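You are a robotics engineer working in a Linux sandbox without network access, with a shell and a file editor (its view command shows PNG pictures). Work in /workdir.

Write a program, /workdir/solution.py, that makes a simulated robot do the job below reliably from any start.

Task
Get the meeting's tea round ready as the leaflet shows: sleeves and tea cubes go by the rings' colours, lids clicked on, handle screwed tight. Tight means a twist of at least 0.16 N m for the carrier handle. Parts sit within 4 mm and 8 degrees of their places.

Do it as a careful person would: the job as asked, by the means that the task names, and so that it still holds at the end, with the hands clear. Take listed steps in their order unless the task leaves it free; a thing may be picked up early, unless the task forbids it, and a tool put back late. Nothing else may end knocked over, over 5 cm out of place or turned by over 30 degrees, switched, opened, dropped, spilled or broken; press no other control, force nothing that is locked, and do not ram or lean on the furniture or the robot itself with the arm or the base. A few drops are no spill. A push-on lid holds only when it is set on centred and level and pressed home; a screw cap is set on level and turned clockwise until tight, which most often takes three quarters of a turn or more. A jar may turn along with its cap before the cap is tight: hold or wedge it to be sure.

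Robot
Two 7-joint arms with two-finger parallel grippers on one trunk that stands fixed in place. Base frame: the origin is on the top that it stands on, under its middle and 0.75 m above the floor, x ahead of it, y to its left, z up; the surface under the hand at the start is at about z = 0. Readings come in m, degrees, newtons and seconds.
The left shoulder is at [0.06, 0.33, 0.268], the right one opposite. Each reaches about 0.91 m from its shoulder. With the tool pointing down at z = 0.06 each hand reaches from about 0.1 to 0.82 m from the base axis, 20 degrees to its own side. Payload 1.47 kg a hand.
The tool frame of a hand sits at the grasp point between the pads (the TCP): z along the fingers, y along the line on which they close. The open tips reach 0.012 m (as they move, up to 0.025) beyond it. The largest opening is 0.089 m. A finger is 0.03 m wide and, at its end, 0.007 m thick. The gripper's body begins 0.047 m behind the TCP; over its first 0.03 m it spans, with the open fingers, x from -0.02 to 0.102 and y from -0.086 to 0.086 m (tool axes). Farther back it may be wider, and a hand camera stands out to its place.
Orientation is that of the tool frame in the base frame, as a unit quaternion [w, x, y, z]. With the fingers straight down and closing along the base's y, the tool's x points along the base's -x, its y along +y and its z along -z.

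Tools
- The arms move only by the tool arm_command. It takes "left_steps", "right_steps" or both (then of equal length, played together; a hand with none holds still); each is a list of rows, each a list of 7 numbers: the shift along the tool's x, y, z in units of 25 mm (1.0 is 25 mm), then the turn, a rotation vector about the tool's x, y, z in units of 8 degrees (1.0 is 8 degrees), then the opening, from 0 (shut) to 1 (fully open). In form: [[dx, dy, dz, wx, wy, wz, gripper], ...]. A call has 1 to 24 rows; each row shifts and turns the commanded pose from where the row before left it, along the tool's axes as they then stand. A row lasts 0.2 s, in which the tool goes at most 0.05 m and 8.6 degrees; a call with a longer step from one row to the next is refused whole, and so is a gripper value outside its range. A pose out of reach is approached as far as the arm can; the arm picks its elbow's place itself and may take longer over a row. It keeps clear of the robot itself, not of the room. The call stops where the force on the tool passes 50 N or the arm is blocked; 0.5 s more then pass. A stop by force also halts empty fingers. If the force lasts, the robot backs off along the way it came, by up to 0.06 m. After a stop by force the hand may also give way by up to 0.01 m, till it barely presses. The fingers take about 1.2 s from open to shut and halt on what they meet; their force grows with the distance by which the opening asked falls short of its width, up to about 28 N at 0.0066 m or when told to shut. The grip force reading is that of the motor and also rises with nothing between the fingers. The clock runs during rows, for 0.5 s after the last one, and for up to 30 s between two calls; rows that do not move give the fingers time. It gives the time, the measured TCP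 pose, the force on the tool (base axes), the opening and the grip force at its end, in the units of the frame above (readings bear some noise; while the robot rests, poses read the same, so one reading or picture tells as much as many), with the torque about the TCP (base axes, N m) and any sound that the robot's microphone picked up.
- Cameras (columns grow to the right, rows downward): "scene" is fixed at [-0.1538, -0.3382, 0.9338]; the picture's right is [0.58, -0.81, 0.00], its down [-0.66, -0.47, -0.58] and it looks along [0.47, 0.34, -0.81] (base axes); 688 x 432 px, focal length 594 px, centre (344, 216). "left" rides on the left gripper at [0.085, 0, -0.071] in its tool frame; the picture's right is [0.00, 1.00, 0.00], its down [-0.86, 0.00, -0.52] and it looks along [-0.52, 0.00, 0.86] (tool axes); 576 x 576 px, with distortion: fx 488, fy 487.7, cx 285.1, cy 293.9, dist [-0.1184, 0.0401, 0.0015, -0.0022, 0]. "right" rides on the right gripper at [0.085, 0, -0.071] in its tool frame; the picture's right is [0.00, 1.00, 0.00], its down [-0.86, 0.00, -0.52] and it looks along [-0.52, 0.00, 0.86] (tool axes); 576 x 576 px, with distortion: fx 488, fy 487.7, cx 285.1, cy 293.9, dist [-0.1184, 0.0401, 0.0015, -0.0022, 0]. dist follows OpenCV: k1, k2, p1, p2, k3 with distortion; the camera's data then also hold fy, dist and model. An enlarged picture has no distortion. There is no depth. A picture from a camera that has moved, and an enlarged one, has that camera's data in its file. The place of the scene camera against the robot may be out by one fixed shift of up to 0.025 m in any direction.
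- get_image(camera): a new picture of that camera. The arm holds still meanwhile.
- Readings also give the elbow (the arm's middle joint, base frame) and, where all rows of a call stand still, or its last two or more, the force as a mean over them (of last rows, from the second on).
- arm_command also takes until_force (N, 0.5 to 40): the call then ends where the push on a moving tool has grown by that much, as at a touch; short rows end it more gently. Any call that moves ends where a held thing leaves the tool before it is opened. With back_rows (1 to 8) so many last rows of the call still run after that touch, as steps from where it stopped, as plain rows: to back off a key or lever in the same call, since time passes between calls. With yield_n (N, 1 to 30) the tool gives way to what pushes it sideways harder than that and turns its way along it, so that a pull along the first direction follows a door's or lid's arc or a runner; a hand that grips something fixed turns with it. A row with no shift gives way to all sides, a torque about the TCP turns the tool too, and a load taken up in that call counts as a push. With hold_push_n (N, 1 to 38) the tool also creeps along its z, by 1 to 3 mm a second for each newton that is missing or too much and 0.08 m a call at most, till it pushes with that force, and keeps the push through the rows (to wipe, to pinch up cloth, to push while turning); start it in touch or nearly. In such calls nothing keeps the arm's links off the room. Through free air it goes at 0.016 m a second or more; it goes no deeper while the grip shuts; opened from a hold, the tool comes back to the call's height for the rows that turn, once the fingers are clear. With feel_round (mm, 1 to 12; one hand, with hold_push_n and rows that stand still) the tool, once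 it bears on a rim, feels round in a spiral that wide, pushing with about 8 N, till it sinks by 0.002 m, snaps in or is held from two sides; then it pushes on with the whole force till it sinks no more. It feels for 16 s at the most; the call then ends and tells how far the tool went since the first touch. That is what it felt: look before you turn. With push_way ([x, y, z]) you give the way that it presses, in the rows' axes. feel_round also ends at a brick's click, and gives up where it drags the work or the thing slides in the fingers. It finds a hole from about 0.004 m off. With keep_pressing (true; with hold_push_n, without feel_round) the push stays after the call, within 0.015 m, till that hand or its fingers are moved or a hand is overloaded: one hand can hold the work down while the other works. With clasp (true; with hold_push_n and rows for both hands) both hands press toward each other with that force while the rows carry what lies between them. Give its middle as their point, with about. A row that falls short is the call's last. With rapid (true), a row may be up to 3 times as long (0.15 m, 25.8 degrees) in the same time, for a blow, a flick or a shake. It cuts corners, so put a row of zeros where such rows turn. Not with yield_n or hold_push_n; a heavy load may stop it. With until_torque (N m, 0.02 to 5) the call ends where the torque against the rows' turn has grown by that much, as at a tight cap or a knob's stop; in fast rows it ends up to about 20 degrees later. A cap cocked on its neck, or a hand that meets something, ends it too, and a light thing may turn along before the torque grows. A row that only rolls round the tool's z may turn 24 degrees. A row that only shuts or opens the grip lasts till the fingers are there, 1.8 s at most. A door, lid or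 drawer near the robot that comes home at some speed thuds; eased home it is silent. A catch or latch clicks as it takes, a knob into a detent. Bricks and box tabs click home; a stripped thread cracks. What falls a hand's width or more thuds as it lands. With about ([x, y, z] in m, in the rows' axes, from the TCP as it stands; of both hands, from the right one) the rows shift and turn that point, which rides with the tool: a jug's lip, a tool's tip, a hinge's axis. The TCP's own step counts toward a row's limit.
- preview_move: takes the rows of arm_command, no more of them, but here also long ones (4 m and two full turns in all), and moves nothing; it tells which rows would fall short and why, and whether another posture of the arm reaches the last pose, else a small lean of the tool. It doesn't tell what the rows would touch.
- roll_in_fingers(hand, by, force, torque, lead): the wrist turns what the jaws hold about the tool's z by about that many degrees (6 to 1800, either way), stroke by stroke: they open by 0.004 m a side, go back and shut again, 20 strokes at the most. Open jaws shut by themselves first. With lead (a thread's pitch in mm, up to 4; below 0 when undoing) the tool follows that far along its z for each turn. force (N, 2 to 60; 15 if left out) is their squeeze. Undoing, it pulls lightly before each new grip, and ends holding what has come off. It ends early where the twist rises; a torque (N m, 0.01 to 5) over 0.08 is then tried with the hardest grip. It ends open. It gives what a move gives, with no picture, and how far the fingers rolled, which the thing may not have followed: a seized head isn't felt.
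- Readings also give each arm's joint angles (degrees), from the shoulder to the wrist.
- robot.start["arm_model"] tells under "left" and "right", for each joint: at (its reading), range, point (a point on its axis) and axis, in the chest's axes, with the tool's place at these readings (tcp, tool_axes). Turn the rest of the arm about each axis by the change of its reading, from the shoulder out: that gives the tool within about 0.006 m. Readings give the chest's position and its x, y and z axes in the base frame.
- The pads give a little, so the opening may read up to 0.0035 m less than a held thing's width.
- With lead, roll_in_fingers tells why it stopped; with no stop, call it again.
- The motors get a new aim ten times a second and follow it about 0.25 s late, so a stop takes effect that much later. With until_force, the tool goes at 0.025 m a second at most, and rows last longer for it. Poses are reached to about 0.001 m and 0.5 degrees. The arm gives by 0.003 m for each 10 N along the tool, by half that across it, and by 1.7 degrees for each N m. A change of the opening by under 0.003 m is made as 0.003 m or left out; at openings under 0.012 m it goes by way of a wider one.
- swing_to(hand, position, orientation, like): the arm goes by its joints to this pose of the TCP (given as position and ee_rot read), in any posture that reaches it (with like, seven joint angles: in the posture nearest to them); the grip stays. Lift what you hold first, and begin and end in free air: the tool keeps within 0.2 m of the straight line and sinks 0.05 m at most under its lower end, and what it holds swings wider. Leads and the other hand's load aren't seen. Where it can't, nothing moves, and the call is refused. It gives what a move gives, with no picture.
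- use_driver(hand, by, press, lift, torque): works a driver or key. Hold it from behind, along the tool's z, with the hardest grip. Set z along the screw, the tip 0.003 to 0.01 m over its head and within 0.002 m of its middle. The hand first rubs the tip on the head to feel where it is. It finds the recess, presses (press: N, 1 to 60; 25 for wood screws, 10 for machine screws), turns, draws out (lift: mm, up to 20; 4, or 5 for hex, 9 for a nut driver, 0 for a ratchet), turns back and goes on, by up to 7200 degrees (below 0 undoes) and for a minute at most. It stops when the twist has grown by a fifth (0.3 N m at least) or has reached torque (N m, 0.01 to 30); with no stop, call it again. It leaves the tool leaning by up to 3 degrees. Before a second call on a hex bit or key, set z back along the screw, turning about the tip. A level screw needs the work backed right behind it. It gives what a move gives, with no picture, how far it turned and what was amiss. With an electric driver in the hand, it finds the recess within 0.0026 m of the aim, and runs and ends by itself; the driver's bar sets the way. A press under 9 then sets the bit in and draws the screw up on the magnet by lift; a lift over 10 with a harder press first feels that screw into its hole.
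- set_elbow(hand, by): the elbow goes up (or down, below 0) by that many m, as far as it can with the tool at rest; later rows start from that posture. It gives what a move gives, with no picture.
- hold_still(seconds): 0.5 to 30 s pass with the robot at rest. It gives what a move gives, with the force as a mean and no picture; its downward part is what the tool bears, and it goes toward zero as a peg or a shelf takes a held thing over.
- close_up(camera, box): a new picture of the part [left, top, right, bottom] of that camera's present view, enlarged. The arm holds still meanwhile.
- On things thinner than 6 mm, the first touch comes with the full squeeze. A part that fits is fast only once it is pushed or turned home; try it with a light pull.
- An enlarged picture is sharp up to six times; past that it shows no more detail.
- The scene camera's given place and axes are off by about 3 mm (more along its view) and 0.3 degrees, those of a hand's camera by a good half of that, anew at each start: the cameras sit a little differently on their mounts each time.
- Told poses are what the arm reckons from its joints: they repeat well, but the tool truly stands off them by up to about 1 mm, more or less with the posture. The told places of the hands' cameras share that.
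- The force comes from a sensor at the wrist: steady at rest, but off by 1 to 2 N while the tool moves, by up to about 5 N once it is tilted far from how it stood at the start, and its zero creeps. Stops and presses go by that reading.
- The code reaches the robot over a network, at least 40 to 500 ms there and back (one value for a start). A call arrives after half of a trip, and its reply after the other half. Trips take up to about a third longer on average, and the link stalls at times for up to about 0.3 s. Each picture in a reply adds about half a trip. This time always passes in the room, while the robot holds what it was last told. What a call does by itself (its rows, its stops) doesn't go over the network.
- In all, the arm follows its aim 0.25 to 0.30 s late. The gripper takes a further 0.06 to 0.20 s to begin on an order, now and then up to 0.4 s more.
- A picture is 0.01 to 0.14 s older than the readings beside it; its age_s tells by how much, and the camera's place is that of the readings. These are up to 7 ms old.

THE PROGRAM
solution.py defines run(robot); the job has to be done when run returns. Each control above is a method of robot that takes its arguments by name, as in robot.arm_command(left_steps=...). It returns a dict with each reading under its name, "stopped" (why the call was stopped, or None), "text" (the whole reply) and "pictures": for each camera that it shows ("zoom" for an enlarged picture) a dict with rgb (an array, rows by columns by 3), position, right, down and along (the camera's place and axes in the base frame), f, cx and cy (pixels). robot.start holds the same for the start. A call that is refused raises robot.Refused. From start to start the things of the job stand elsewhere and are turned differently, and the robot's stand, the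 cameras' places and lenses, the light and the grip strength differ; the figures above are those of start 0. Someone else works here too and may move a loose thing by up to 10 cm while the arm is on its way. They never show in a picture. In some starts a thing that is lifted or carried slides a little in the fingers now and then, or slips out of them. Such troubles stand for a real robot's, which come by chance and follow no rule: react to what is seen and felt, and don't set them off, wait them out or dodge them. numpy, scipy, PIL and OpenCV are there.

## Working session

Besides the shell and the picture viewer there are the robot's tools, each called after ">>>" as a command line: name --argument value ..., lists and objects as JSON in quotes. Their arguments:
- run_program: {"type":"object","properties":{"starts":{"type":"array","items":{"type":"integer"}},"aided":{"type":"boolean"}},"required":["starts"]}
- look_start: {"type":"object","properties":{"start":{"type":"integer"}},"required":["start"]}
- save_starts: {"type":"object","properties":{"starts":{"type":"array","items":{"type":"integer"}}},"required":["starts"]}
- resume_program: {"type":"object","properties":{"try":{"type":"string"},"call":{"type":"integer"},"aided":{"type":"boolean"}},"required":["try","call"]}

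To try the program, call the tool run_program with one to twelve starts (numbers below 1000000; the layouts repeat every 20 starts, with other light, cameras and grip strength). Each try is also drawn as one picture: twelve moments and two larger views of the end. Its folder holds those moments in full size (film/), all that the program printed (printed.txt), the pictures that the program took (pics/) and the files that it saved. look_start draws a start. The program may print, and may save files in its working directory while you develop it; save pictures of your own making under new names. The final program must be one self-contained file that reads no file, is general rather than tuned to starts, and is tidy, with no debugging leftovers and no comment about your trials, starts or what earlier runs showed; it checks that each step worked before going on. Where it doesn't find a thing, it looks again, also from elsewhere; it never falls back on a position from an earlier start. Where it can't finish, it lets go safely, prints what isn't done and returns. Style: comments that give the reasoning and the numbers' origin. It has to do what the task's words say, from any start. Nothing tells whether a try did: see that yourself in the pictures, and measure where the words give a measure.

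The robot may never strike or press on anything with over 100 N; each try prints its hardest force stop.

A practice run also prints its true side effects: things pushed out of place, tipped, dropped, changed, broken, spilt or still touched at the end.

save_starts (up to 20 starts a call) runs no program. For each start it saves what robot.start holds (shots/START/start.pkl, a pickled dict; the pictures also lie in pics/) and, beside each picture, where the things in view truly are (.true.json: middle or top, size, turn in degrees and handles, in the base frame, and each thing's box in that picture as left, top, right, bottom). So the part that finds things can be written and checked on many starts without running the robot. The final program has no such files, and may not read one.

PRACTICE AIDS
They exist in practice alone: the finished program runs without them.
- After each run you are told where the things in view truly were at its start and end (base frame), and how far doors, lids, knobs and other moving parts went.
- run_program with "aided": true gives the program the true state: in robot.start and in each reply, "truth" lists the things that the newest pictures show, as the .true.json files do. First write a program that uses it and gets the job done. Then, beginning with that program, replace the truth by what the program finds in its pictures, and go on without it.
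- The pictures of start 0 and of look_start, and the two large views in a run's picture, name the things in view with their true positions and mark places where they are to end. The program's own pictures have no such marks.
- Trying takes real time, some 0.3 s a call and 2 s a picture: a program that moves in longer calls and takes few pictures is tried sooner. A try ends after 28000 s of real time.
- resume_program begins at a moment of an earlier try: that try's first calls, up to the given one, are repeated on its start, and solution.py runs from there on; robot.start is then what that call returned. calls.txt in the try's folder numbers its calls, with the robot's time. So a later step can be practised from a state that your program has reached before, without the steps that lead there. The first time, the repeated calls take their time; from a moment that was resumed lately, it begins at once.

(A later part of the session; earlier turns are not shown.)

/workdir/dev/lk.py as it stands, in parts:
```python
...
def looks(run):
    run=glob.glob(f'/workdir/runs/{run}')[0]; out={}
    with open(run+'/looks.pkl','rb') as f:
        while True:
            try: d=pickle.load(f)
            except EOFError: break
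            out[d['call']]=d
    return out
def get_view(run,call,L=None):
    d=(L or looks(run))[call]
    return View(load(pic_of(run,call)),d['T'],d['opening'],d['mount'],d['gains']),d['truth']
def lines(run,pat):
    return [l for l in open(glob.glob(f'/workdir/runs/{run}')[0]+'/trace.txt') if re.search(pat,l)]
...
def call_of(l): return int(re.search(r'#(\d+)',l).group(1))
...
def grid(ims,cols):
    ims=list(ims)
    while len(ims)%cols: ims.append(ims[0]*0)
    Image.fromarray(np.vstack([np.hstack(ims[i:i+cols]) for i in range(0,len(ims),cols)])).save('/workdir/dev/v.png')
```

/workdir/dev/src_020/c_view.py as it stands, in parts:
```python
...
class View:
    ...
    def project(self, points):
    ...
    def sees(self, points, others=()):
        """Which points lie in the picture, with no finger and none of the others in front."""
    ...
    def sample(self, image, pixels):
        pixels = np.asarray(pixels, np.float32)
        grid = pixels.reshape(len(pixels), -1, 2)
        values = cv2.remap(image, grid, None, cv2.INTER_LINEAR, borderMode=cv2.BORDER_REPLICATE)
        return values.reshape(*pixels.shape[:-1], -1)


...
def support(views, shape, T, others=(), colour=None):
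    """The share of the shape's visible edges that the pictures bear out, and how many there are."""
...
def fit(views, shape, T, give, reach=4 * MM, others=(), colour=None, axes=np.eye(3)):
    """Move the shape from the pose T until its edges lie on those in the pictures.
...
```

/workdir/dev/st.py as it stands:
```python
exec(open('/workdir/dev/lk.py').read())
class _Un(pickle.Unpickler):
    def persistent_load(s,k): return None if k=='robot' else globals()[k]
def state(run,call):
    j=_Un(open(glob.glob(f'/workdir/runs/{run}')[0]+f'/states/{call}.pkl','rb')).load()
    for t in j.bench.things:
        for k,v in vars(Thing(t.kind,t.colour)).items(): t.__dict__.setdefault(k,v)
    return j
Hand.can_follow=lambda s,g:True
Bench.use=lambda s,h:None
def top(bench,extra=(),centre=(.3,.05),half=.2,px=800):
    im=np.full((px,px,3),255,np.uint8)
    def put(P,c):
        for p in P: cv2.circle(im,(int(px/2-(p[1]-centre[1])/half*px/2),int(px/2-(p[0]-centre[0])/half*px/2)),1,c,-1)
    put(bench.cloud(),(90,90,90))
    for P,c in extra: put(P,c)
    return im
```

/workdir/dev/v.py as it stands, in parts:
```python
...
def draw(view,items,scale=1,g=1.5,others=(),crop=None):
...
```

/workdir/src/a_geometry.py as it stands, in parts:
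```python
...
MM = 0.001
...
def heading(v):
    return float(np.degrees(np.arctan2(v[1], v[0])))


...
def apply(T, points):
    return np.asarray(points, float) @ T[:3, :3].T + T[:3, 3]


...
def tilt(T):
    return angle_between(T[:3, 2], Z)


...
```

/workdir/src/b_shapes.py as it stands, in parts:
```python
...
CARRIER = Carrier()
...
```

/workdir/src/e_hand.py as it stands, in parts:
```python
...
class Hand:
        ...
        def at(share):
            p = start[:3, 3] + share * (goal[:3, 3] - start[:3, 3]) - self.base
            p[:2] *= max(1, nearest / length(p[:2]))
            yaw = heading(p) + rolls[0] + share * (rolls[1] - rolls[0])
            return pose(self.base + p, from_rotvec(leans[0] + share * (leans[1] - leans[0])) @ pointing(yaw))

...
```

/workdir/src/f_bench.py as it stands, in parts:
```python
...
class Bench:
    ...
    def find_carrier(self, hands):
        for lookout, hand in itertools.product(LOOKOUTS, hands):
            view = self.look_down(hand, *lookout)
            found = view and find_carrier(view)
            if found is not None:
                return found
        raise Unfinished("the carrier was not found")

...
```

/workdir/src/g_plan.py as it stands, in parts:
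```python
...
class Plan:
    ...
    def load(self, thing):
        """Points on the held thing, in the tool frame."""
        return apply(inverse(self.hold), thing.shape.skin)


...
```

```bash
cd /workdir; awk '/take handle/{p=1} p' runs/022_start51/trace.txt | cut -c1-200 | head -24; awk '/take handle/{p=1} p' runs/022_start58/trace.txt | cut -c1-200 | head -42;  awk '/take card/{p=1} p' runs/022_start53/trace.txt | cut -c1-200 | head -32
```

```text
 680 take handle call 501 real1019
 680 plan handle NONE cpu0.0 
 696 plan handle left lean32/52 roll-74/-142 open32 goal[411, -211] cpu11.8 
 706   inspect#509 handle 0.90 @[204,-96,19] t85 
 714   take FAILED handle
 714 take handle call 513 real1067
 714 plan handle NONE cpu0.0 
 714 plan handle left lean33/52 roll-75/-142 open32 goal[411, -211] cpu9.9 
 726   inspect#517 handle 0.91 @[204,-96,19] t84 
 732   take FAILED handle
 732 take handle call 521 real1098
 732 plan handle NONE cpu0.0 
 732 plan handle left lean32/52 roll-75/-142 open32 goal[411, -211] cpu11.5 
 746   inspect#525 handle 0.90 @[204,-96,19] t85 
 752   take FAILED handle
 752 take handle call 529 real1134
 752 plan handle NONE cpu0.0 
 752 plan handle left lean38/52 roll-67/-140 open32 goal[411, -211] cpu11.3 
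 766   inspect#533 handle 0.90 @[204,-96,19] t84 
 773   take FAILED handle
 773 take handle call 537 real1170
 773 plan handle NONE cpu0.0 
 773 plan handle left lean38/52 roll-85/-144 open32 goal[411, -211] cpu11.5 
 788   inspect#541 handle 0.89 @[204,-96,19] t84 
 763 take handle call 509 real1191
 763 plan handle NONE cpu0.0 
 763 plan handle right lean32/52 roll63/23 open32 goal[271, -181] cpu9.1 
 778   inspect#514 handle 0.91 @[184,115,19] t84 
 778 plan handle NONE cpu0.0 
 778 plan handle right lean32/52 roll65/23 open32 goal[271, -181] cpu7.1 
 793   take FAILED handle
 793 take handle call 520 real1241
 793 plan handle NONE cpu0.0 
 793 plan handle right lean32/52 roll65/23 open32 goal[271, -181] cpu8.4 
 804   inspect#524 handle 0.94 @[184,115,19] t84 
 813   take FAILED handle
 813 take handle call 529 real1276
 813 plan handle NONE cpu0.0 
 813 plan handle right lean32/52 roll64/23 open32 goal[271, -181] cpu9.3 
 824   inspect#533 handle 0.95 @[184,115,19] t84 
 832   take FAILED handle
 832 take handle call 537 real1309
 832 plan handle NONE cpu0.0 
 848 plan handle left lean32/60 roll27/20 open32 goal[341, -111] cpu9.5 
 855   inspect#544 handle 0.96 @[185,115,19] t84 
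 860   inspect#547 handle 0.96 @[185,115,19] t84 
 868   load#553 handle 0.96 0.96 @[339,-110,85] t0 w 17.7 moved [-1.2, 0.7, -1.4]
 881   inspect#563 handle 0.93 @[339,-109,71] t0 
 881 take handle call 563 real1373
 881 plan handle left lean0/0 roll-14/-12 open46 goal[382, 150] cpu0.0 
 888   inspect#568 handle 0.95 @[339,-110,71] t0 
 893   inspect#571 handle 0.93 @[340,-110,71] t0 
 902   load#577 handle 0.95 0.95 @[382,149,126] t1 w 31.6 moved [-0.2, -0.1, -0.3]
 902   aim [381.9, 149.7] carrier [381.9, 149.7] -0.2 0.81
 911   enter True 3.6 at [381.9, 149.9] F [0.5, 0.6, 0.2] stop
 943    #583 roll_in_fingers by=360 force=25 lead=1.25 torque=0.07 |  fingers rolled=360.0 strokes=4 [382.8, 150.3, 166.7] w 47.6 F [0.5, 0.0, -0.3] M 0.0
 978    #584 roll_in_fingers by=360 force=25 lead=1.25 torque=0.07 |  fingers rolled=360.0 strokes=4 [382.8, 150.4, 165.3] w 47.6 F [0.2, 0.0, -0.3] M -0.01
1019    #585 roll_in_fingers by=360 force=25 lead=1.25 torque=0.07 | the twist at the wrist rose to the torque asked for fingers rolled=322.0 strokes=5 [382.6, 150.1, 163.2] w 47.6 F [0.2, 0.6, -0.3] 
1030    #590  hold_push_n=10 keep_pressing=True |  [382.5, 53.7, 58.5] w 0.0 F [-2.7, -1.1, 11.7] M -0.06
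1043    #591 roll_in_fingers by=120 force=25 lead=1.25 torque=0.24 | the twist at the wrist rose to the torque asked for fingers rolled=1.0 strokes=2 [382.6, 150.1, 163.5] w 47.6 F [0.9, 0.1, -0.3] M 
1052   inspect#598 handle 0.92 @[382,150,100] t0 
1052   => handle OK 0.07
1056 END real1987 cpu125 mem235
 680 take card call 489 real1100
 680 plan card left lean0/0 roll-42/-44 open18 goal[283, 99] cpu0.0 
 684   inspect#493 card 1.00 @[222,148,31] t0 err[0.0,-2.0,-0.0] tt0 yaw0 
 689   inspect#496 card 1.00 @[222,149,31] t0 err[0.3,-1.1,-0.0] tt0 yaw0 
 694   load#502 card 1.0 1.0 @[283,100,80] t0 err[0.6,-0.3,-0.7] tt1 yaw0 w 4.1 moved [-1.1, 0.4, 0.8]
 694   aim [282.0, 99.3] carrier [382.0, 99.8] 0.3 0.99
 704    #509  hold_push_n=5 |  [282.7, 97.7, 88.9] w 4.1 F [-0.8, 1.1, 8.2] M 0.04
 704   enter True -0.6 at [282.1, 99.7] F [-0.8, 1.1, 8.2] 
 708   inspect#513 card 0.76 @[284,98,59] t7 err[1.3,-0.6,0.0] tt4 yaw-3 
 708   => card FAILED 0.90
 708 take card call 513 real1148
 708 plan card left lean7/0 roll-47/-44 open18 goal[282, 99] cpu0.0 
 711   inspect#517 card 1.00 @[283,99,59] t4 err[0.3,-0.4,-0.5] tt4 yaw0 
 711 plan card left lean4/0 roll-44/-44 open18 goal[282, 99] cpu0.0 
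 717   inspect#522 card 1.00 @[284,98,59] t4 err[0.6,-0.7,-0.3] tt4 yaw0 
 722   load#528 card 1.0 1.0 @[283,99,81] t0 err[0.8,-0.5,-0.9] tt0 yaw0 w 4.1 moved [-1.4, 0.1, 0.5]
 722   aim [281.9, 99.0] carrier [381.9, 99.5] 0.3 0.99
 732    #535  hold_push_n=5 |  [281.6, 98.8, 90.1] w 4.1 F [0.9, -0.9, -1.1] M 0.01
 732   enter True 0.9 at [281.7, 99.5] F [0.9, -0.9, -1.1] 
 736   inspect#539 card 1.00 @[282,98,59] t0 err[0.8,-0.8,0.0] tt0 yaw-0 
 736   => card OK 0.13
 736 take handle call 539 real1194
 736 plan handle NONE cpu0.0 
 736 plan handle left lean32/52 roll-2/-0 open32 goal[343, -162] cpu10.8 
 751   inspect#544 handle 0.93 @[198,10,19] t84 
 758   take FAILED handle
 758 take handle call 548 real1230
 758 plan handle NONE cpu0.0 
 758 plan handle left lean32/52 roll-1/0 open32 goal[343, -162] cpu9.3 
 769   inspect#552 handle 0.97 @[199,10,19] t84 
 776   take FAILED handle
 776 take handle call 556 real1260
```

```bash
cd /workdir; cat > dev/g7.py <<'E'
exec(open('/workdir/dev/st.py').read())
run='022_start54'; L=looks(run); print(list(L))
V=[get_view(run,c,L)[0] for c in list(L)[:5]]
C=find_carrier(V[0]); print(C[:3,3],heading(C[:3,0]))
for v in V[1:]:
    T=fit([v], CARRIER, C, (20, 20, 20, 5, 5, 5)); T2=fit([v], CARRIER, C, (20, 20, 20, 5, 5, 5),8*MM)
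    print(T[:3,3]*1000,tilt(T),support([v],CARRIER,T),T2[:3,3]*1000,tilt(T2),support([v],CARRIER,T2))
grid([cv2.resize(draw(v,[(CARRIER,C)],2,1.3,crop=(C[:3,3],.11)),(600,600)) for v in V[:3]],3)
E
python3 dev/g7.py
```

```text
[4, 7, 10, 13, 16, 20, 23, 26, 29, 32]
[0.3859 0.0503 0.036 ] 0.07111249172327198
[383.9137  46.9512  36.2655] 0.11358601959162345 (np.float32(0.9973958), 384) [383.914   46.9505  36.2654] 0.11048802037330872 (np.float32(0.9947917), 384)
[385.3334  50.5042  36.4356] 0.15970428520315372 (np.float32(1.0), 384) [385.3325  50.5009  36.4395] 0.16069231449683463 (np.float32(0.9973958), 384)
[388.114   49.4471  36.0507] 3.404722844850242 (np.float32(0.41315588), 384) [381.9844  52.2003  36.756 ] 0.1041922385573711 (np.float32(0.9791667), 384)
[386.7292  50.0699  36.0205] 0.6018352215325043 (np.float32(0.4267811), 384) [385.6877  45.6354  25.322 ] 4.327080064497926 (np.float32(0.43508378), 384)
```

```bash
cd /workdir; cat > dev/g8.py <<'E'
exec(open('/workdir/dev/st.py').read())
ims=[]
for run in ('022_start57','022_start58','020_start36'):
    L=looks(run); n=min(int(f[:-4]) for f in os.listdir(f'/workdir/runs/{run}/states')); b=state(run,n).bench
    V=[get_view(run,c,L)[0] for c in L if c<=n]; V=[v for v in V if v.eye[2]>.4][1:]
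    xs,ys=np.meshgrid(np.arange(.25,-.35,-.002),np.arange(.6,-.6,-.002),indexing='ij')
    P=apply(b.home,np.stack([xs,ys,0*xs-.028],-1).reshape(-1,3)); acc=np.zeros((len(P),3)); w=np.zeros(len(P))
    for v in V:
        s=v.sees(P); px=v.project(P).reshape(*xs.shape,2); acc+=v.sample(v.rgb,px).reshape(-1,3)*s[:,None]; w+=s
    im=gam((acc/np.maximum(w,1)[:,None]).reshape(*xs.shape,3).clip(0,255).astype(np.uint8),1.4).copy()
    for y in (.4,-.4): cv2.line(im,(int((.6-y)/.002),0),(int((.6-y)/.002),300),(255,0,255),1)
    for x in (.1,-.2): cv2.line(im,(0,int((.25-x)/.002)),(600,int((.25-x)/.002)),(255,0,255),1)
    ims.append(im)
grid(ims,2)
E
python3 dev/g8.py
```

```text
(no output)
```

View /workdir/dev/v.png

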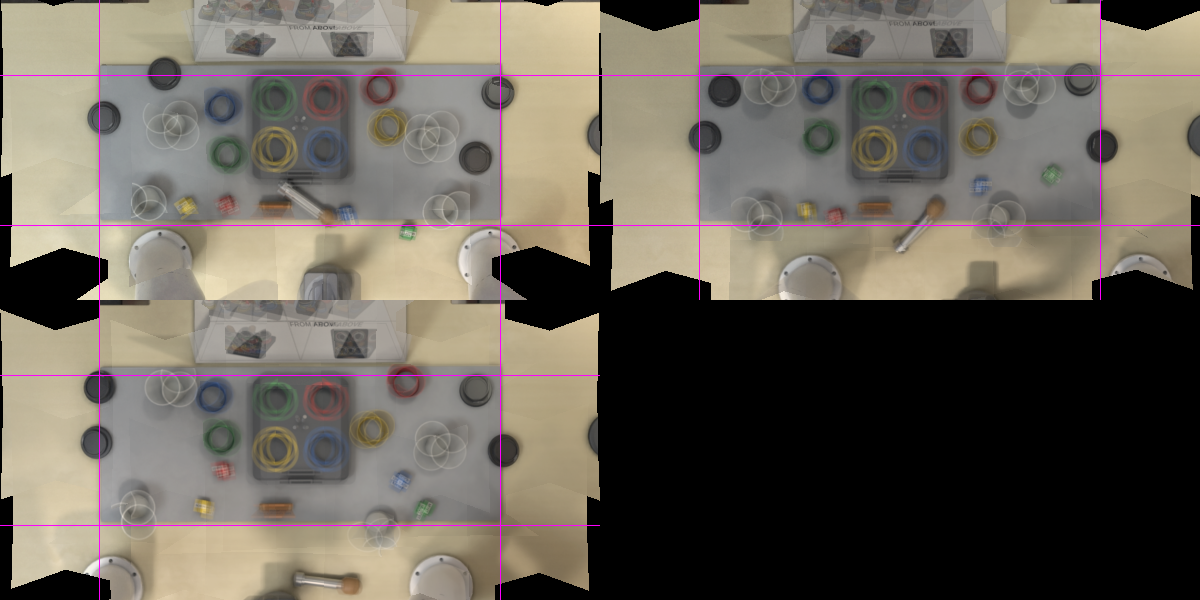

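```bash
cd /workdir; cat > dev/g9.py <<'E'
exec(open('/workdir/dev/st.py').read())
ims=[]
for run in ('022_start57','022_start58','022_start53','022_start48','022_start45','022_start51'):
    L=looks(run); l=lines(run,'inspect#.* card')[0]; v,_=get_view(run,call_of(l),L); m=at(l)
    ims.append(cv2.resize(draw(v,[],3,1.3,crop=(m,.045)),(400,400)))
grid(ims,3)
E
python3 dev/g9.py; grep -o '"name": "room card"[^}]*}' shots/0/pics/000_scene.true.json | head -2; python3 -c "
import json;print([t for t in json.load(open('/workdir/shots/0/pics/000_scene.true.json'))['things'] if 'card' in t['name']])"
```

```text
"name": "room card", "centre": [0.222, 0.1, 0.031], "size": [0.056, 0.004, 0.046], "yaw": -90.0, "tilt": 0, "foot_top_z": [0.008, 0.054], "box": [256, 247, 284, 275]}
[{'name': 'room card', 'centre': [0.222, 0.1, 0.031], 'size': [0.056, 0.004, 0.046], 'yaw': -90.0, 'tilt': 0, 'foot_top_z': [0.008, 0.054], 'box': [256, 247, 284, 275]}]
```

View /workdir/dev/v.png

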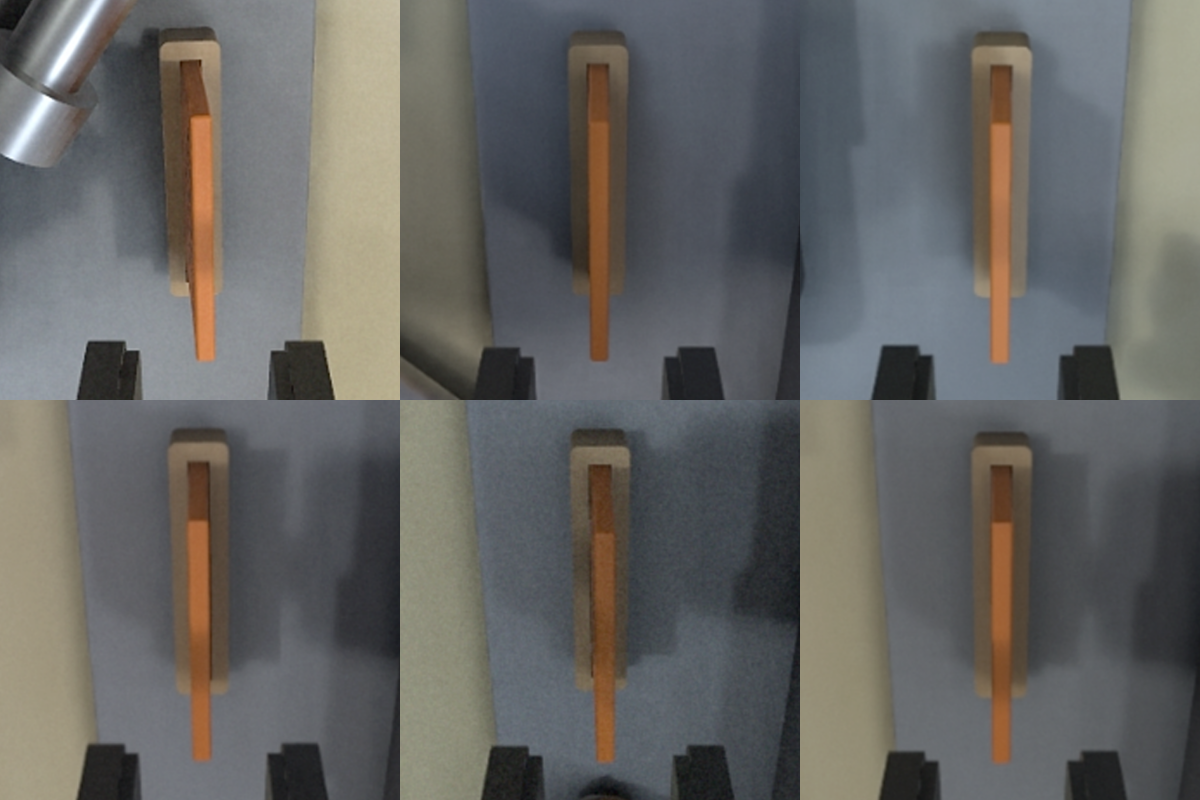

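```bash
cd /workdir && ls && wc -l src/*
```

```text
dev
pics
runs
shots
solution.py
src
start0
   96 src/a_geometry.py
  201 src/b_shapes.py
  209 src/c_view.py
  290 src/d_find.py
  193 src/e_hand.py
  230 src/f_bench.py
  152 src/g_plan.py
  407 src/h_job.py
 1778 total
```

```bash
cd /workdir && cat src/a_geometry.py src/b_shapes.py
```

```text
"""Get the tea round ready as the leaflet shows.

The leaflet's steps: the sleeves go into the wells of their colour, a cup into each sleeve, a tea
cube of the ring's colour into each cup, a lid onto each cup, the room card into the slot, and the
handle onto the stud.

Everything is found with the hand cameras, by fitting the known outline of a part to the edges in
a picture. Lengths are in metres and angles in degrees; a pose is a 4 x 4 matrix in the base frame.
The sizes of the parts and of the gripper were measured in enlarged pictures.
"""
import contextlib
import itertools

import cv2
import numpy as np
from scipy.optimize import least_squares
from scipy.spatial.transform import Rotation

MM = 0.001
X, Y, Z = np.eye(3)


# ------------------------------------------------------------------------------------ geometry

def unit(v):
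    v = np.asarray(v, float)
    return v / np.maximum(np.linalg.norm(v, axis=-1, keepdims=True), 1e-12)


def length(v):
    return float(np.linalg.norm(v))


def wrap(angle, period=360.0):
    return (angle + period / 2) % period - period / 2


def heading(v):
    return float(np.degrees(np.arctan2(v[1], v[0])))


def angle_between(a, b):
    return float(np.degrees(np.arccos(np.clip(unit(a) @ unit(b), -1, 1))))


def from_rotvec(radians):
    return cv2.Rodrigues(np.asarray(radians, float))[0]


def rotvec(R):
    return Rotation.from_matrix(R).as_rotvec()


def turn(axis, degrees):
    return from_rotvec(unit(axis) * np.radians(degrees))


def turn_onto(a, b):
    """The shortest turn that takes direction a to direction b."""
    axis = np.cross(a, b)
    if length(axis) < 1e-9:
        axis = np.cross(a, X if abs(a[0]) < 0.9 else Y)
    return turn(axis, angle_between(a, b))


def pose(p=(0, 0, 0), R=np.eye(3)):
    T = np.eye(4)
    T[:3, :3], T[:3, 3] = R, p
    return T


def inverse(T):
    return pose(-T[:3, :3].T @ T[:3, 3], T[:3, :3].T)


def apply(T, points):
    return np.asarray(points, float) @ T[:3, :3].T + T[:3, 3]


def shifted(T, by):
    return pose(T[:3, 3] + by, T[:3, :3])


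def turned(T, R, about):
    """The pose T after the turn R (base axes) about the point `about`."""
    return pose(about + R @ (T[:3, 3] - about), R @ T[:3, :3])


def tilt(T):
    return angle_between(T[:3, 2], Z)


def levelled(T, about):
    return turned(T, turn_onto(T[:3, 2], Z), about)


# -------------------------------------------------------------------------------------- shapes
# A shape tells, in its own frame, which edges an eye sees on it (points with their tangents) and
# which points it hides from that eye. `skin` is a cloud of points on it, for clearance checks.

def circle(radius, height, count):
    a = (np.arange(count) + 0.5) * 2 * np.pi / count
    out = np.stack([np.cos(a), np.sin(a), 0 * a], 1)
    return radius * out + height * Z, np.cross(Z, out)


class Round:
    """A turned shape about z. The outline is a list of (radius, height) in mm.

    creases: the corners of the outline that show as edges. walls: the pieces of the outline whose
    flanks show as edges. bead: (radius, height, thickness / 2) of a rolled rim.
    """

    def __init__(self, outline, creases, walls, bead=None):
        self.outline = np.array(outline, float) * MM
        self.creases, self.walls = creases, walls
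        self.bead = None if bead is None else np.array(bead) * MM
        self.radius, self.height = self.outline.max(0)
        self.middle, self.size = Z * self.height / 2, np.hypot(2 * self.radius, self.height)
        rings = [a + (b - a) * s for a, b in zip(self.outline, self.outline[1:])
                 for s in np.arange(0, 1, 1 / np.ceil(length(b - a) / (8 * MM)))]
        self.skin = np.vstack([circle(r, h, 1 + int(r / (1.2 * MM)))[0] for r, h in rings])

    def edges(self, eye):
        parts = [circle(*self.outline[i], 64) for i in self.creases]
        for i in self.walls:
            (r0, h0), (r1, h1) = self.outline[i:i + 2]
            # A cone's flank lies where its surface normal is square to the line of sight.
            cosine = (r0 + (r1 - r0) / (h1 - h0) * (eye[2] - h0)) / max(length(eye[:2]), 1e-9)
            if abs(cosine) < 1:
                for side in (-1, 1):
                    out = turn(Z, heading(eye) + side * np.degrees(np.arccos(cosine))) @ X
                    a, b = r0 * out + h0 * Z, r1 * out + h1 * Z
                    s = np.linspace(0.1, 0.9, 3 + int(abs(h1 - h0) / (2.5 * MM)))[:, None]
                    parts.append((a + s * (b - a), np.tile(unit(b - a), (len(s), 1))))
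        points, tangents = (np.vstack(p) for p in zip(*parts))
        seen = ~self.hides(points, eye)
        parts = [(points[seen], tangents[seen])]
        if self.bead is not None:
            core, along = circle(*self.bead[:2], 64)
            across = unit(np.cross(along, eye - core)) * self.bead[2]
            seen = ~self.hides(core + 4 * MM * unit(eye - core), eye)
            parts += [((core + side * across)[seen], along[seen]) for side in (-1, 1)]
        return tuple(np.vstack(p) for p in zip(*parts))

    def hides(self, points, eye):
        way = unit(eye - points)
        start = points + 1.5 * MM * way
        hidden = np.zeros(len(points), bool)
        with np.errstate(all="ignore"):
            for (r0, h0), (r1, h1) in zip(self.outline, self.outline[1:]):
                if h0 == h1:
                    t = (h0 - start[:, 2]) / way[:, 2]
                    r = np.hypot(*(start[:, :2] + t[:, None] * way[:, :2]).T)
                    hidden |= (t > 0) & (r > min(r0, r1)) & (r < max(r0, r1))
                    continue
                slope = (r1 - r0) / (h1 - h0)
                r = r0 + slope * (start[:, 2] - h0)
                a = (way[:, :2] ** 2).sum(1) - (slope * way[:, 2]) ** 2
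                b = (start[:, :2] * way[:, :2]).sum(1) - r * slope * way[:, 2]
                root = np.sqrt(b * b - a * ((start[:, :2] ** 2).sum(1) - r * r))
                for t in ((-b - root) / a, (-b + root) / a):
                    h = start[:, 2] + t * way[:, 2]
                    hidden |= (t > 0) & (h > min(h0, h1)) & (h < max(h0, h1))
        return hidden


def stroke(middle, along, half, out, eye):
    """Points on a straight edge, running so that the eye sees the side `out` on the same hand of all."""
    along = along * np.sign(np.cross(along, middle - eye) @ out)
    s = np.linspace(-0.8, 0.8, 12 if half > 5 * MM else 4)[:, None]
    return middle + s * half * along, np.tile(along, (len(s), 1))


class Block:
    """A box between the corners low and high, its edges rounded by `bevel` (mm). What shows of it
    is its outline, as far as that lies over the height `hidden` (mm)."""

    def __init__(self, low, high, bevel=0.0, hidden=-np.inf):
        self.low, self.high, self.bevel, self.hidden = np.array(low) * MM, np.array(high) * MM, bevel * MM, hidden * MM
        self.middle, self.size = (self.low + self.high) / 2, length(self.high - self.low)
        steps = [np.linspace(a, b, 2 + int((b - a) / (8 * MM))) for a, b in zip(self.low, self.high)]
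        grid = np.array(list(itertools.product(*steps)))
        self.skin = grid[(np.isclose(grid, self.low) | np.isclose(grid, self.high)).any(1)]

    def edges(self, eye):
        half, axes, parts = (self.high - self.low) / 2, np.eye(3), []
        for k, si, sj in itertools.product(range(3), (-1, 1), (-1, 1)):
            i, j = (k + 1) % 3, (k + 2) % 3
            if (si * (eye - self.middle)[i] > half[i]) != (sj * (eye - self.middle)[j] > half[j]):
                core = si * (half[i] - self.bevel) * axes[i] + sj * (half[j] - self.bevel) * axes[j]
                out = unit(np.cross(axes[k], eye - self.middle - core))
                out *= np.sign(out @ core)
                parts.append(stroke(self.middle + core + self.bevel * out, axes[k], half[k], out, eye))
        points, tangents = (np.vstack(p) for p in zip(*parts))
        return points[points[:, 2] > self.hidden], tangents[points[:, 2] > self.hidden]

    def hides(self, points, eye):
        return crosses(np.array([[self.low, self.high]]), points, eye)


class Labelled:
    """A tea cube with the white label of each face that shows, as (normal, lengthwise, crosswise)."""

    HALF = 10.6 * MM, 4 * MM

    def __init__(self, labels):
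        self.labels = labels

    def edges(self, eye):
        parts = [CUBE.edges(eye)]
        for (normal, *axes), k, side in itertools.product(self.labels, (0, 1), (-1, 1)):
            middle = normal * CUBE.high + side * self.HALF[k] * axes[k]
            parts.append(stroke(middle, axes[1 - k], self.HALF[1 - k], -side * axes[k], eye))
        return tuple(np.vstack(p) for p in zip(*parts))


class Carrier:
    """The carrier. Its origin is the foot of the stud, and the card's slot lies toward -x."""

    WELLS = [np.array([x, y, 0]) * 48 * MM for x in (-1, 1) for y in (-1, 1)]
    RING = 30.2 * MM, 36.55 * MM
    BODY = Block((-108, -96, -28), (96, 96, 0))
    SOCKET = Block((-106, -32, 0), (-94, 32, 12))
    SLOT = np.array([-100, 0, 12]) * MM
    STUD = Block((-4, -4, 0), (4, 4, 16.5))
    middle, size = np.zeros(3), BODY.size
    skin = np.vstack([BODY.skin[BODY.skin[:, 2] > -20 * MM], SOCKET.skin, STUD.skin])

    def edges(self, eye):
        rings = [circle(r, 0, 48) for r in self.RING]
        points = np.vstack([well + p for well in self.WELLS for p, _ in rings])
        tangents = np.vstack([t for _ in self.WELLS for _, t in rings])
        seen = ~self.SOCKET.hides(points, eye) & ~self.STUD.hides(points, eye)
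        return points[seen], tangents[seen]

    def hides(self, points, eye):
        return self.BODY.hides(points + 1.5 * MM * unit(eye - points), eye)


SLEEVE = Round([(26.6, 0), (30, 28), (27.9, 28), (24.5, 0), (26.6, 0)], creases=[0, 1, 2, 3], walls=[0])
CUP = Round([(0, 0), (22.1, 0), (29.1, 57), (31, 58.5), (29.9, 60), (28.5, 58), (21.5, 3), (0, 3)],
            creases=[1], walls=[1], bead=(29.9, 58.85, 1.1))
LID = Round([(0, 0), (32.5, 0), (32.5, 5.6), (31.2, 7), (26.9, 7), (24.5, 17), (21.9, 17), (21.2, 14.3), (0, 14.3)],
            creases=[1, 2, 5, 6, 7], walls=[4])
HANDLE = Round([(0, 0), (14, 0), (14, 16), (9, 16), (9, 92), (16, 100), (16, 122), (12, 127), (0, 127)],
               creases=[1, 2, 4, 7], walls=[1, 3, 4, 5, 6])
CUBE = Block((-12, -12, -12), (12, 12, 12), bevel=1)
CARD = Block((-2, -28, 0), (2, 28, 46))
STANDING_CARD = Block((-2, -28, 0), (2, 28, 46), hidden=13)     # its foot is in the holder or the slot
HOLDER = Block((-6.5, -32, 0), (6.5, 32, 10))
CARRIER = Carrier()

MAT_TOP, CARRIER_TOP = 8 * MM, 36 * MM


def tip_reach(opening):
    """How far the finger tips stand beyond the TCP: they swing on links 55 mm long, from 25 mm
    when nearly shut to 12 mm when open."""
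    return float(np.sqrt(0.055 ** 2 - (opening / 2 - 0.009) ** 2) - 0.030)


def gripper_boxes(opening):
    """The gripper as boxes in the tool frame: an array of their low and high corners.

    The first ten are the fingers: pad, backing strip, knuckle and the two links that flare out,
    for either side. Then come the body, the wrist and the camera.
    """
    w, tip = opening / 2 / MM, tip_reach(opening) / MM
    finger = [(15.5, w, w + 7, tip - 38, tip), (8, w + 7, w + 13, tip - 39, tip - 7),
              (14, w + 2, w + 19, tip - 52, tip - 38), (8, w + 15, w + 30, tip - 66, tip - 46),
              (8, w + 25, min(w + 50, 86), -85, tip - 56)]
    boxes = [[(-x, min(s * y0, s * y1), z0), (x, max(s * y0, s * y1), z1)]
             for x, y0, y1, z0, z1 in finger for s in (-1, 1)]
    boxes += [[(-33, -51, -68), (33, 51, -47)], [(-52, -55, -260), (52, 55, -68)], [(25, -20, -120), (106, 20, -52)]]
    return np.array(boxes) * MM


def corners(boxes):
    return np.array([corner for low, high in boxes for corner in itertools.product(*zip(low, high))])


def gap(boxes, points):
    """The least distance from the boxes to the points, up to 30 mm; below zero if one is inside."""
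    points = points[((points > boxes.min((0, 1)) - 30 * MM) & (points < boxes.max((0, 1)) + 30 * MM)).all(1)]
    over = np.maximum(boxes[:, :1] - points, points - boxes[:, 1:])
    return (np.linalg.norm(np.maximum(over, 0), axis=2) + np.minimum(over.max(2), 0)).min(initial=30 * MM)


def crosses(boxes, points, eye):
    """Which lines of sight from the eye to the points pass through one of the boxes."""
    with np.errstate(all="ignore"):
        t = (boxes[:, :, None] - points) / (eye - points)
    enter, leave = t.min(1).max(2), t.max(1).min(2)
    return ((enter < leave) & (leave > 0) & (enter < 1)).any(0)
```

```bash
cd /workdir && cat src/c_view.py
```

```text
# ------------------------------------------------------------------------- pictures and fitting

def camera_pose(picture):
    axes = np.array([picture["right"], picture["down"], picture["along"]], float).T
    return pose(picture["position"], Rotation.from_matrix(axes).as_matrix())


class View:
    """One picture of a hand camera, with where it was taken from."""

    def __init__(self, picture, tool, opening, mount=np.eye(4), gains=np.ones(3)):
        self.told, self.tool = camera_pose(picture), tool
        self.focal = np.array([picture["f"], picture.get("fy", picture["f"])], float)
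        # The told centre counts from the picture's corner, array indices from a pixel's middle.
        self.centre = np.array([picture["cx"], picture["cy"]]) - 0.5
        self.lens = np.array(picture.get("dist", np.zeros(5)), float)
        self.raw = np.asarray(picture["rgb"], np.uint8)
        self.fingers = gripper_boxes(opening)[:10] + np.array([[-1.0], [1.0]]) * MM
        self.adjust(mount, gains)

    def adjust(self, mount, gains):
        """Apply the camera's calibration: how it sits on its mount, and its colour cast."""
        self.T = self.told @ mount
        self.eye = self.T[:3, 3]
        self.rgb = cv2.GaussianBlur(self.raw * np.float32(gains), (0, 0), 0.8)
        # The square root evens out the contrast of edges in bright and in dark places.
        self.tone = np.sqrt(self.rgb / max(float(np.median(self.rgb)), 20.0))
        self.layers = {}

    def project(self, points):
        local = apply(inverse(self.T), points)
        x, y = np.clip(local[..., :2] / np.maximum(local[..., 2:], 1e-3), -1.5, 1.5).T
        k1, k2, p1, p2, k3 = self.lens
        r2 = x * x + y * y
        bend = 1 + r2 * (k1 + r2 * (k2 + r2 * k3))
        return np.stack([x * bend + 2 * p1 * x * y + p2 * (r2 + 2 * x * x),
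                         y * bend + p1 * (r2 + 2 * y * y) + 2 * p2 * x * y], -1) * self.focal + self.centre

    def rays(self, pixels):
        flat = ((np.reshape(pixels, (-1, 1, 2)) - self.centre) / self.focal).astype(float)
        flat = cv2.undistortPoints(flat, np.eye(3), self.lens)[:, 0]
        return unit(np.c_[flat, np.ones(len(flat))]) @ self.T[:3, :3].T

    def at_height(self, pixels, height):
        rays = self.rays(pixels)
        return self.eye + rays * ((height - self.eye[2]) / np.minimum(rays[:, 2], -1e-3))[:, None]

    def pixel_size(self, point):
        return length(point - self.eye) / self.focal[0]

    def sees(self, points, others=()):
        """Which points lie in the picture, with no finger and none of the others in front."""
        pixels = self.project(points)
        seen = ((pixels > 3) & (pixels < np.array(self.rgb.shape[1::-1]) - 4)).all(1)
        back = inverse(self.tool)
        seen &= ~crosses(self.fingers, apply(back, points), apply(back, self.eye))
        ways = unit(points - self.eye)
        for shape, T in others:
            toward = apply(T, shape.middle) - self.eye
            near = seen & (toward @ toward - (ways @ toward) ** 2 < (0.55 * shape.size) ** 2)
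            if near.any():
                back = inverse(T)
                seen[near] = ~shape.hides(apply(back, points[near]), apply(back, self.eye))
        return seen

    def sample(self, image, pixels):
        pixels = np.asarray(pixels, np.float32)
        grid = pixels.reshape(len(pixels), -1, 2)
        values = cv2.remap(image, grid, None, cv2.INTER_LINEAR, borderMode=cv2.BORDER_REPLICATE)
        return values.reshape(*pixels.shape[:-1], -1)


# What to weigh red, green and blue with, to tell how strongly a pixel leans toward each colour.
TINTS = {"red": (1, -1, 0), "green": (-1, 1, 0), "blue": (-1, 0, 1), "yellow": (0, 1, -1), "orange": (1, 0, -1)}

# A step of this much a pixel in View.tone counts as a clear edge; the grain stays under half of it.
CLEAR_EDGE = 0.012


def with_labels(view, T, others, colour):
    """The cube at T with its labels, each running the way along which its face is paler."""
    eye, labels = apply(inverse(T), view.eye), []
    ends = np.array(list(itertools.product((-8.5, -6.5, 6.5, 8.5), (-2, 0, 2)))) * MM
    for k in range(3):
        normal, *axes = np.roll(np.eye(3), -k, 0) * np.sign(eye[k])
        if unit(eye - normal * CUBE.high) @ normal > 0.25:
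            ways = np.array([axes, axes[::-1]])
            points = apply(T, normal * CUBE.high + ends @ ways).reshape(-1, 3)
            seen = view.sees(points, others).reshape(2, -1)
            if seen.sum(1).min() > 2:
                rgb = view.sample(view.rgb, view.project(points))
                tints = (rgb @ TINTS[colour] / (rgb.sum(1) + 12)).reshape(2, -1)
                labels.append((normal, *ways[np.argmin((tints * seen).sum(1) / seen.sum(1))]))
    return Labelled(labels)


def match_edges(view, shape, T, reach, others=(), colour=None):
    """Pair the shape's edges with those in the picture, up to `reach` pixels to either side.

    Gives the points (shape's frame), their edges' normals in the picture, the pixels where the
    edges were found, and how clear each is (0 to 1). With a colour, only a step from that colour
    to less of it counts, in the edge's own direction, which keeps print from being taken for edges.
    """
    if shape is CUBE:
        shape = with_labels(view, T, others, colour)
    local, tangents = shape.edges(apply(inverse(T), view.eye))
    points = apply(T, local)
    seen = view.sees(points, others)
    local, points, tangents = local[seen], points[seen], tangents[seen] @ T[:3, :3].T
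    if len(local) == 0:
        return local, np.zeros((0, 2)), np.zeros((0, 2)), np.zeros(0)
    pixels = view.project(points)
    along = unit(view.project(points + 0.1 * MM * tangents) - pixels)
    normals = np.stack([along[:, 1], -along[:, 0]], 1)
    steps = np.arange(-np.ceil(reach) - 2, np.ceil(reach) + 2.01, 0.5)
    line = pixels[:, None] + steps[:, None] * normals[:, None]
    image = view.tone if colour is None else view.rgb
    profile = sum(view.sample(image, line + k * along[:, None]) for k in (-2, -1, 0, 1, 2)) / 5
    slope = profile[:, 2:] - profile[:, :-2]
    if colour is None:
        slope = np.sqrt((slope ** 2).mean(2))
    else:
        slope = np.maximum(-slope @ TINTS[colour], 0) / (profile.sum(2).mean(1, keepdims=True) + 12)
    before, here, after, steps = slope[:, :-2], slope[:, 1:-1], slope[:, 2:], steps[2:-2]
    peaks = (here >= before) & (here > after)
    merit = peaks * np.sqrt(np.minimum(here, 4 * CLEAR_EDGE)) * np.exp(-(steps / reach) ** 2)
    pick = np.arange(len(local)), merit.argmax(1)
    bend = np.minimum(before[pick] - 2 * here[pick] + after[pick], -1e-9)
    offset = steps[pick[1]] + np.clip(0.25 * (before[pick] - after[pick]) / bend, -0.5, 0.5)
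    clear = peaks[pick] * np.clip(2 * here[pick] / CLEAR_EDGE - 0.6, 0, 1)
    return local, normals, pixels + offset[:, None] * normals, clear


def misses(view, T, match):
    local, normals, found, _ = match
    return ((view.project(apply(T, local)) - found) * normals).sum(1)


def support(views, shape, T, others=(), colour=None):
    """The share of the shape's visible edges that the pictures bear out, and how many there are."""
    borne = count = 0
    for view in views:
        slack = max(1.2, 0.5 * MM / view.pixel_size(T[:3, 3]))
        match = match_edges(view, shape, T, 2 * slack, others, colour)
        if len(match[0]):
            borne += (match[3] * (np.abs(misses(view, T, match)) < slack)).sum()
            count += len(match[0])
    return borne / max(count, 1), count


def fit(views, shape, T, give, reach=4 * MM, others=(), colour=None, axes=np.eye(3)):
    """Move the shape from the pose T until its edges lie on those in the pictures.

    `give` tells how far it is expected to shift along (mm) and turn about the axes, which settles
    what the pictures leave open.
    """
    both = np.kron(np.eye(2), axes)
    stiffness = both @ np.diag(np.r_[np.array(give[:3]) * MM, np.radians(give[3:])] ** -2) @ both.T
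    moved = np.zeros(6)
    for share in (1, 1, 0.7, 0.5, 0.35, 0.25, 0, 0):
        rows, errors, weights, scales = [], [], [], []
        middle = apply(T, shape.middle)
        for view in views:
            pixels = max(share * reach / view.pixel_size(middle), 2.0)
            match = match_edges(view, shape, T, pixels, others, colour)
            if len(match[0]) == 0:
                continue
            points = apply(T, match[0])
            here = view.project(points)
            pull = np.stack([((view.project(points + 0.01 * MM * axis) - here) * match[1]).sum(1)
                             for axis in (X, Y, Z)], 1) / (0.01 * MM)
            rows.append(np.c_[pull, np.cross(points - middle, pull)])
            errors.append(((here - match[2]) * match[1]).sum(1))
            weights.append(match[3])
            scales.append(np.full(len(points), 0.35 * pixels))
        if not rows:
            break
        J, e, w, scale = np.vstack(rows), np.hstack(errors), np.hstack(weights), np.hstack(scales)
        step = np.zeros(6)
        for _ in range(4):
            # Neighbouring points err alike, so each counts as if it were off by two pixels.
            robust = w / (1 + ((e + J @ step) / scale) ** 2) / 4
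            step = -np.linalg.solve(J.T @ (robust[:, None] * J) + stiffness, J.T @ (robust * e) + stiffness @ moved)
        moved += step
        T = shifted(turned(T, from_rotvec(step[3:]), middle), step[:3])
    return T


def calibrate(views, carrier):
    """From pictures of the carrier taken all round: how the camera sits on its mount, and where
    the carrier stands as this arm reckons. Both are solved together, as the rings stay put."""
    matches = [match_edges(view, CARRIER, fit([view], CARRIER, carrier, (20, 20, 20, 5, 5, 5)), 2.0) for view in views]

    def solution(x):
        return (pose(x[:3] * MM, from_rotvec(np.radians(x[3:6]))),
                pose(carrier[:3, 3] + x[6:9] * MM, from_rotvec(np.radians(x[9:])) @ carrier[:3, :3]))

    def residuals(x):
        mount, T = solution(x)
        for view in views:
            view.T = view.told @ mount
        # What each may be off by (mm and degrees): the mount as the robot's data tell, the carrier
        # freely on the mat but hardly in height or tilt.
        leeway = np.array([2, 2, 2, 0.3, 0.3, 0.3, 20, 20, 0.3, 0.2, 0.2, 10])
        return np.hstack([m[3] * misses(view, T, m) / 2 for view, m in zip(views, matches)] + [x / leeway])

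    return solution(least_squares(residuals, np.zeros(12), loss="soft_l1", f_scale=1.0).x)
```

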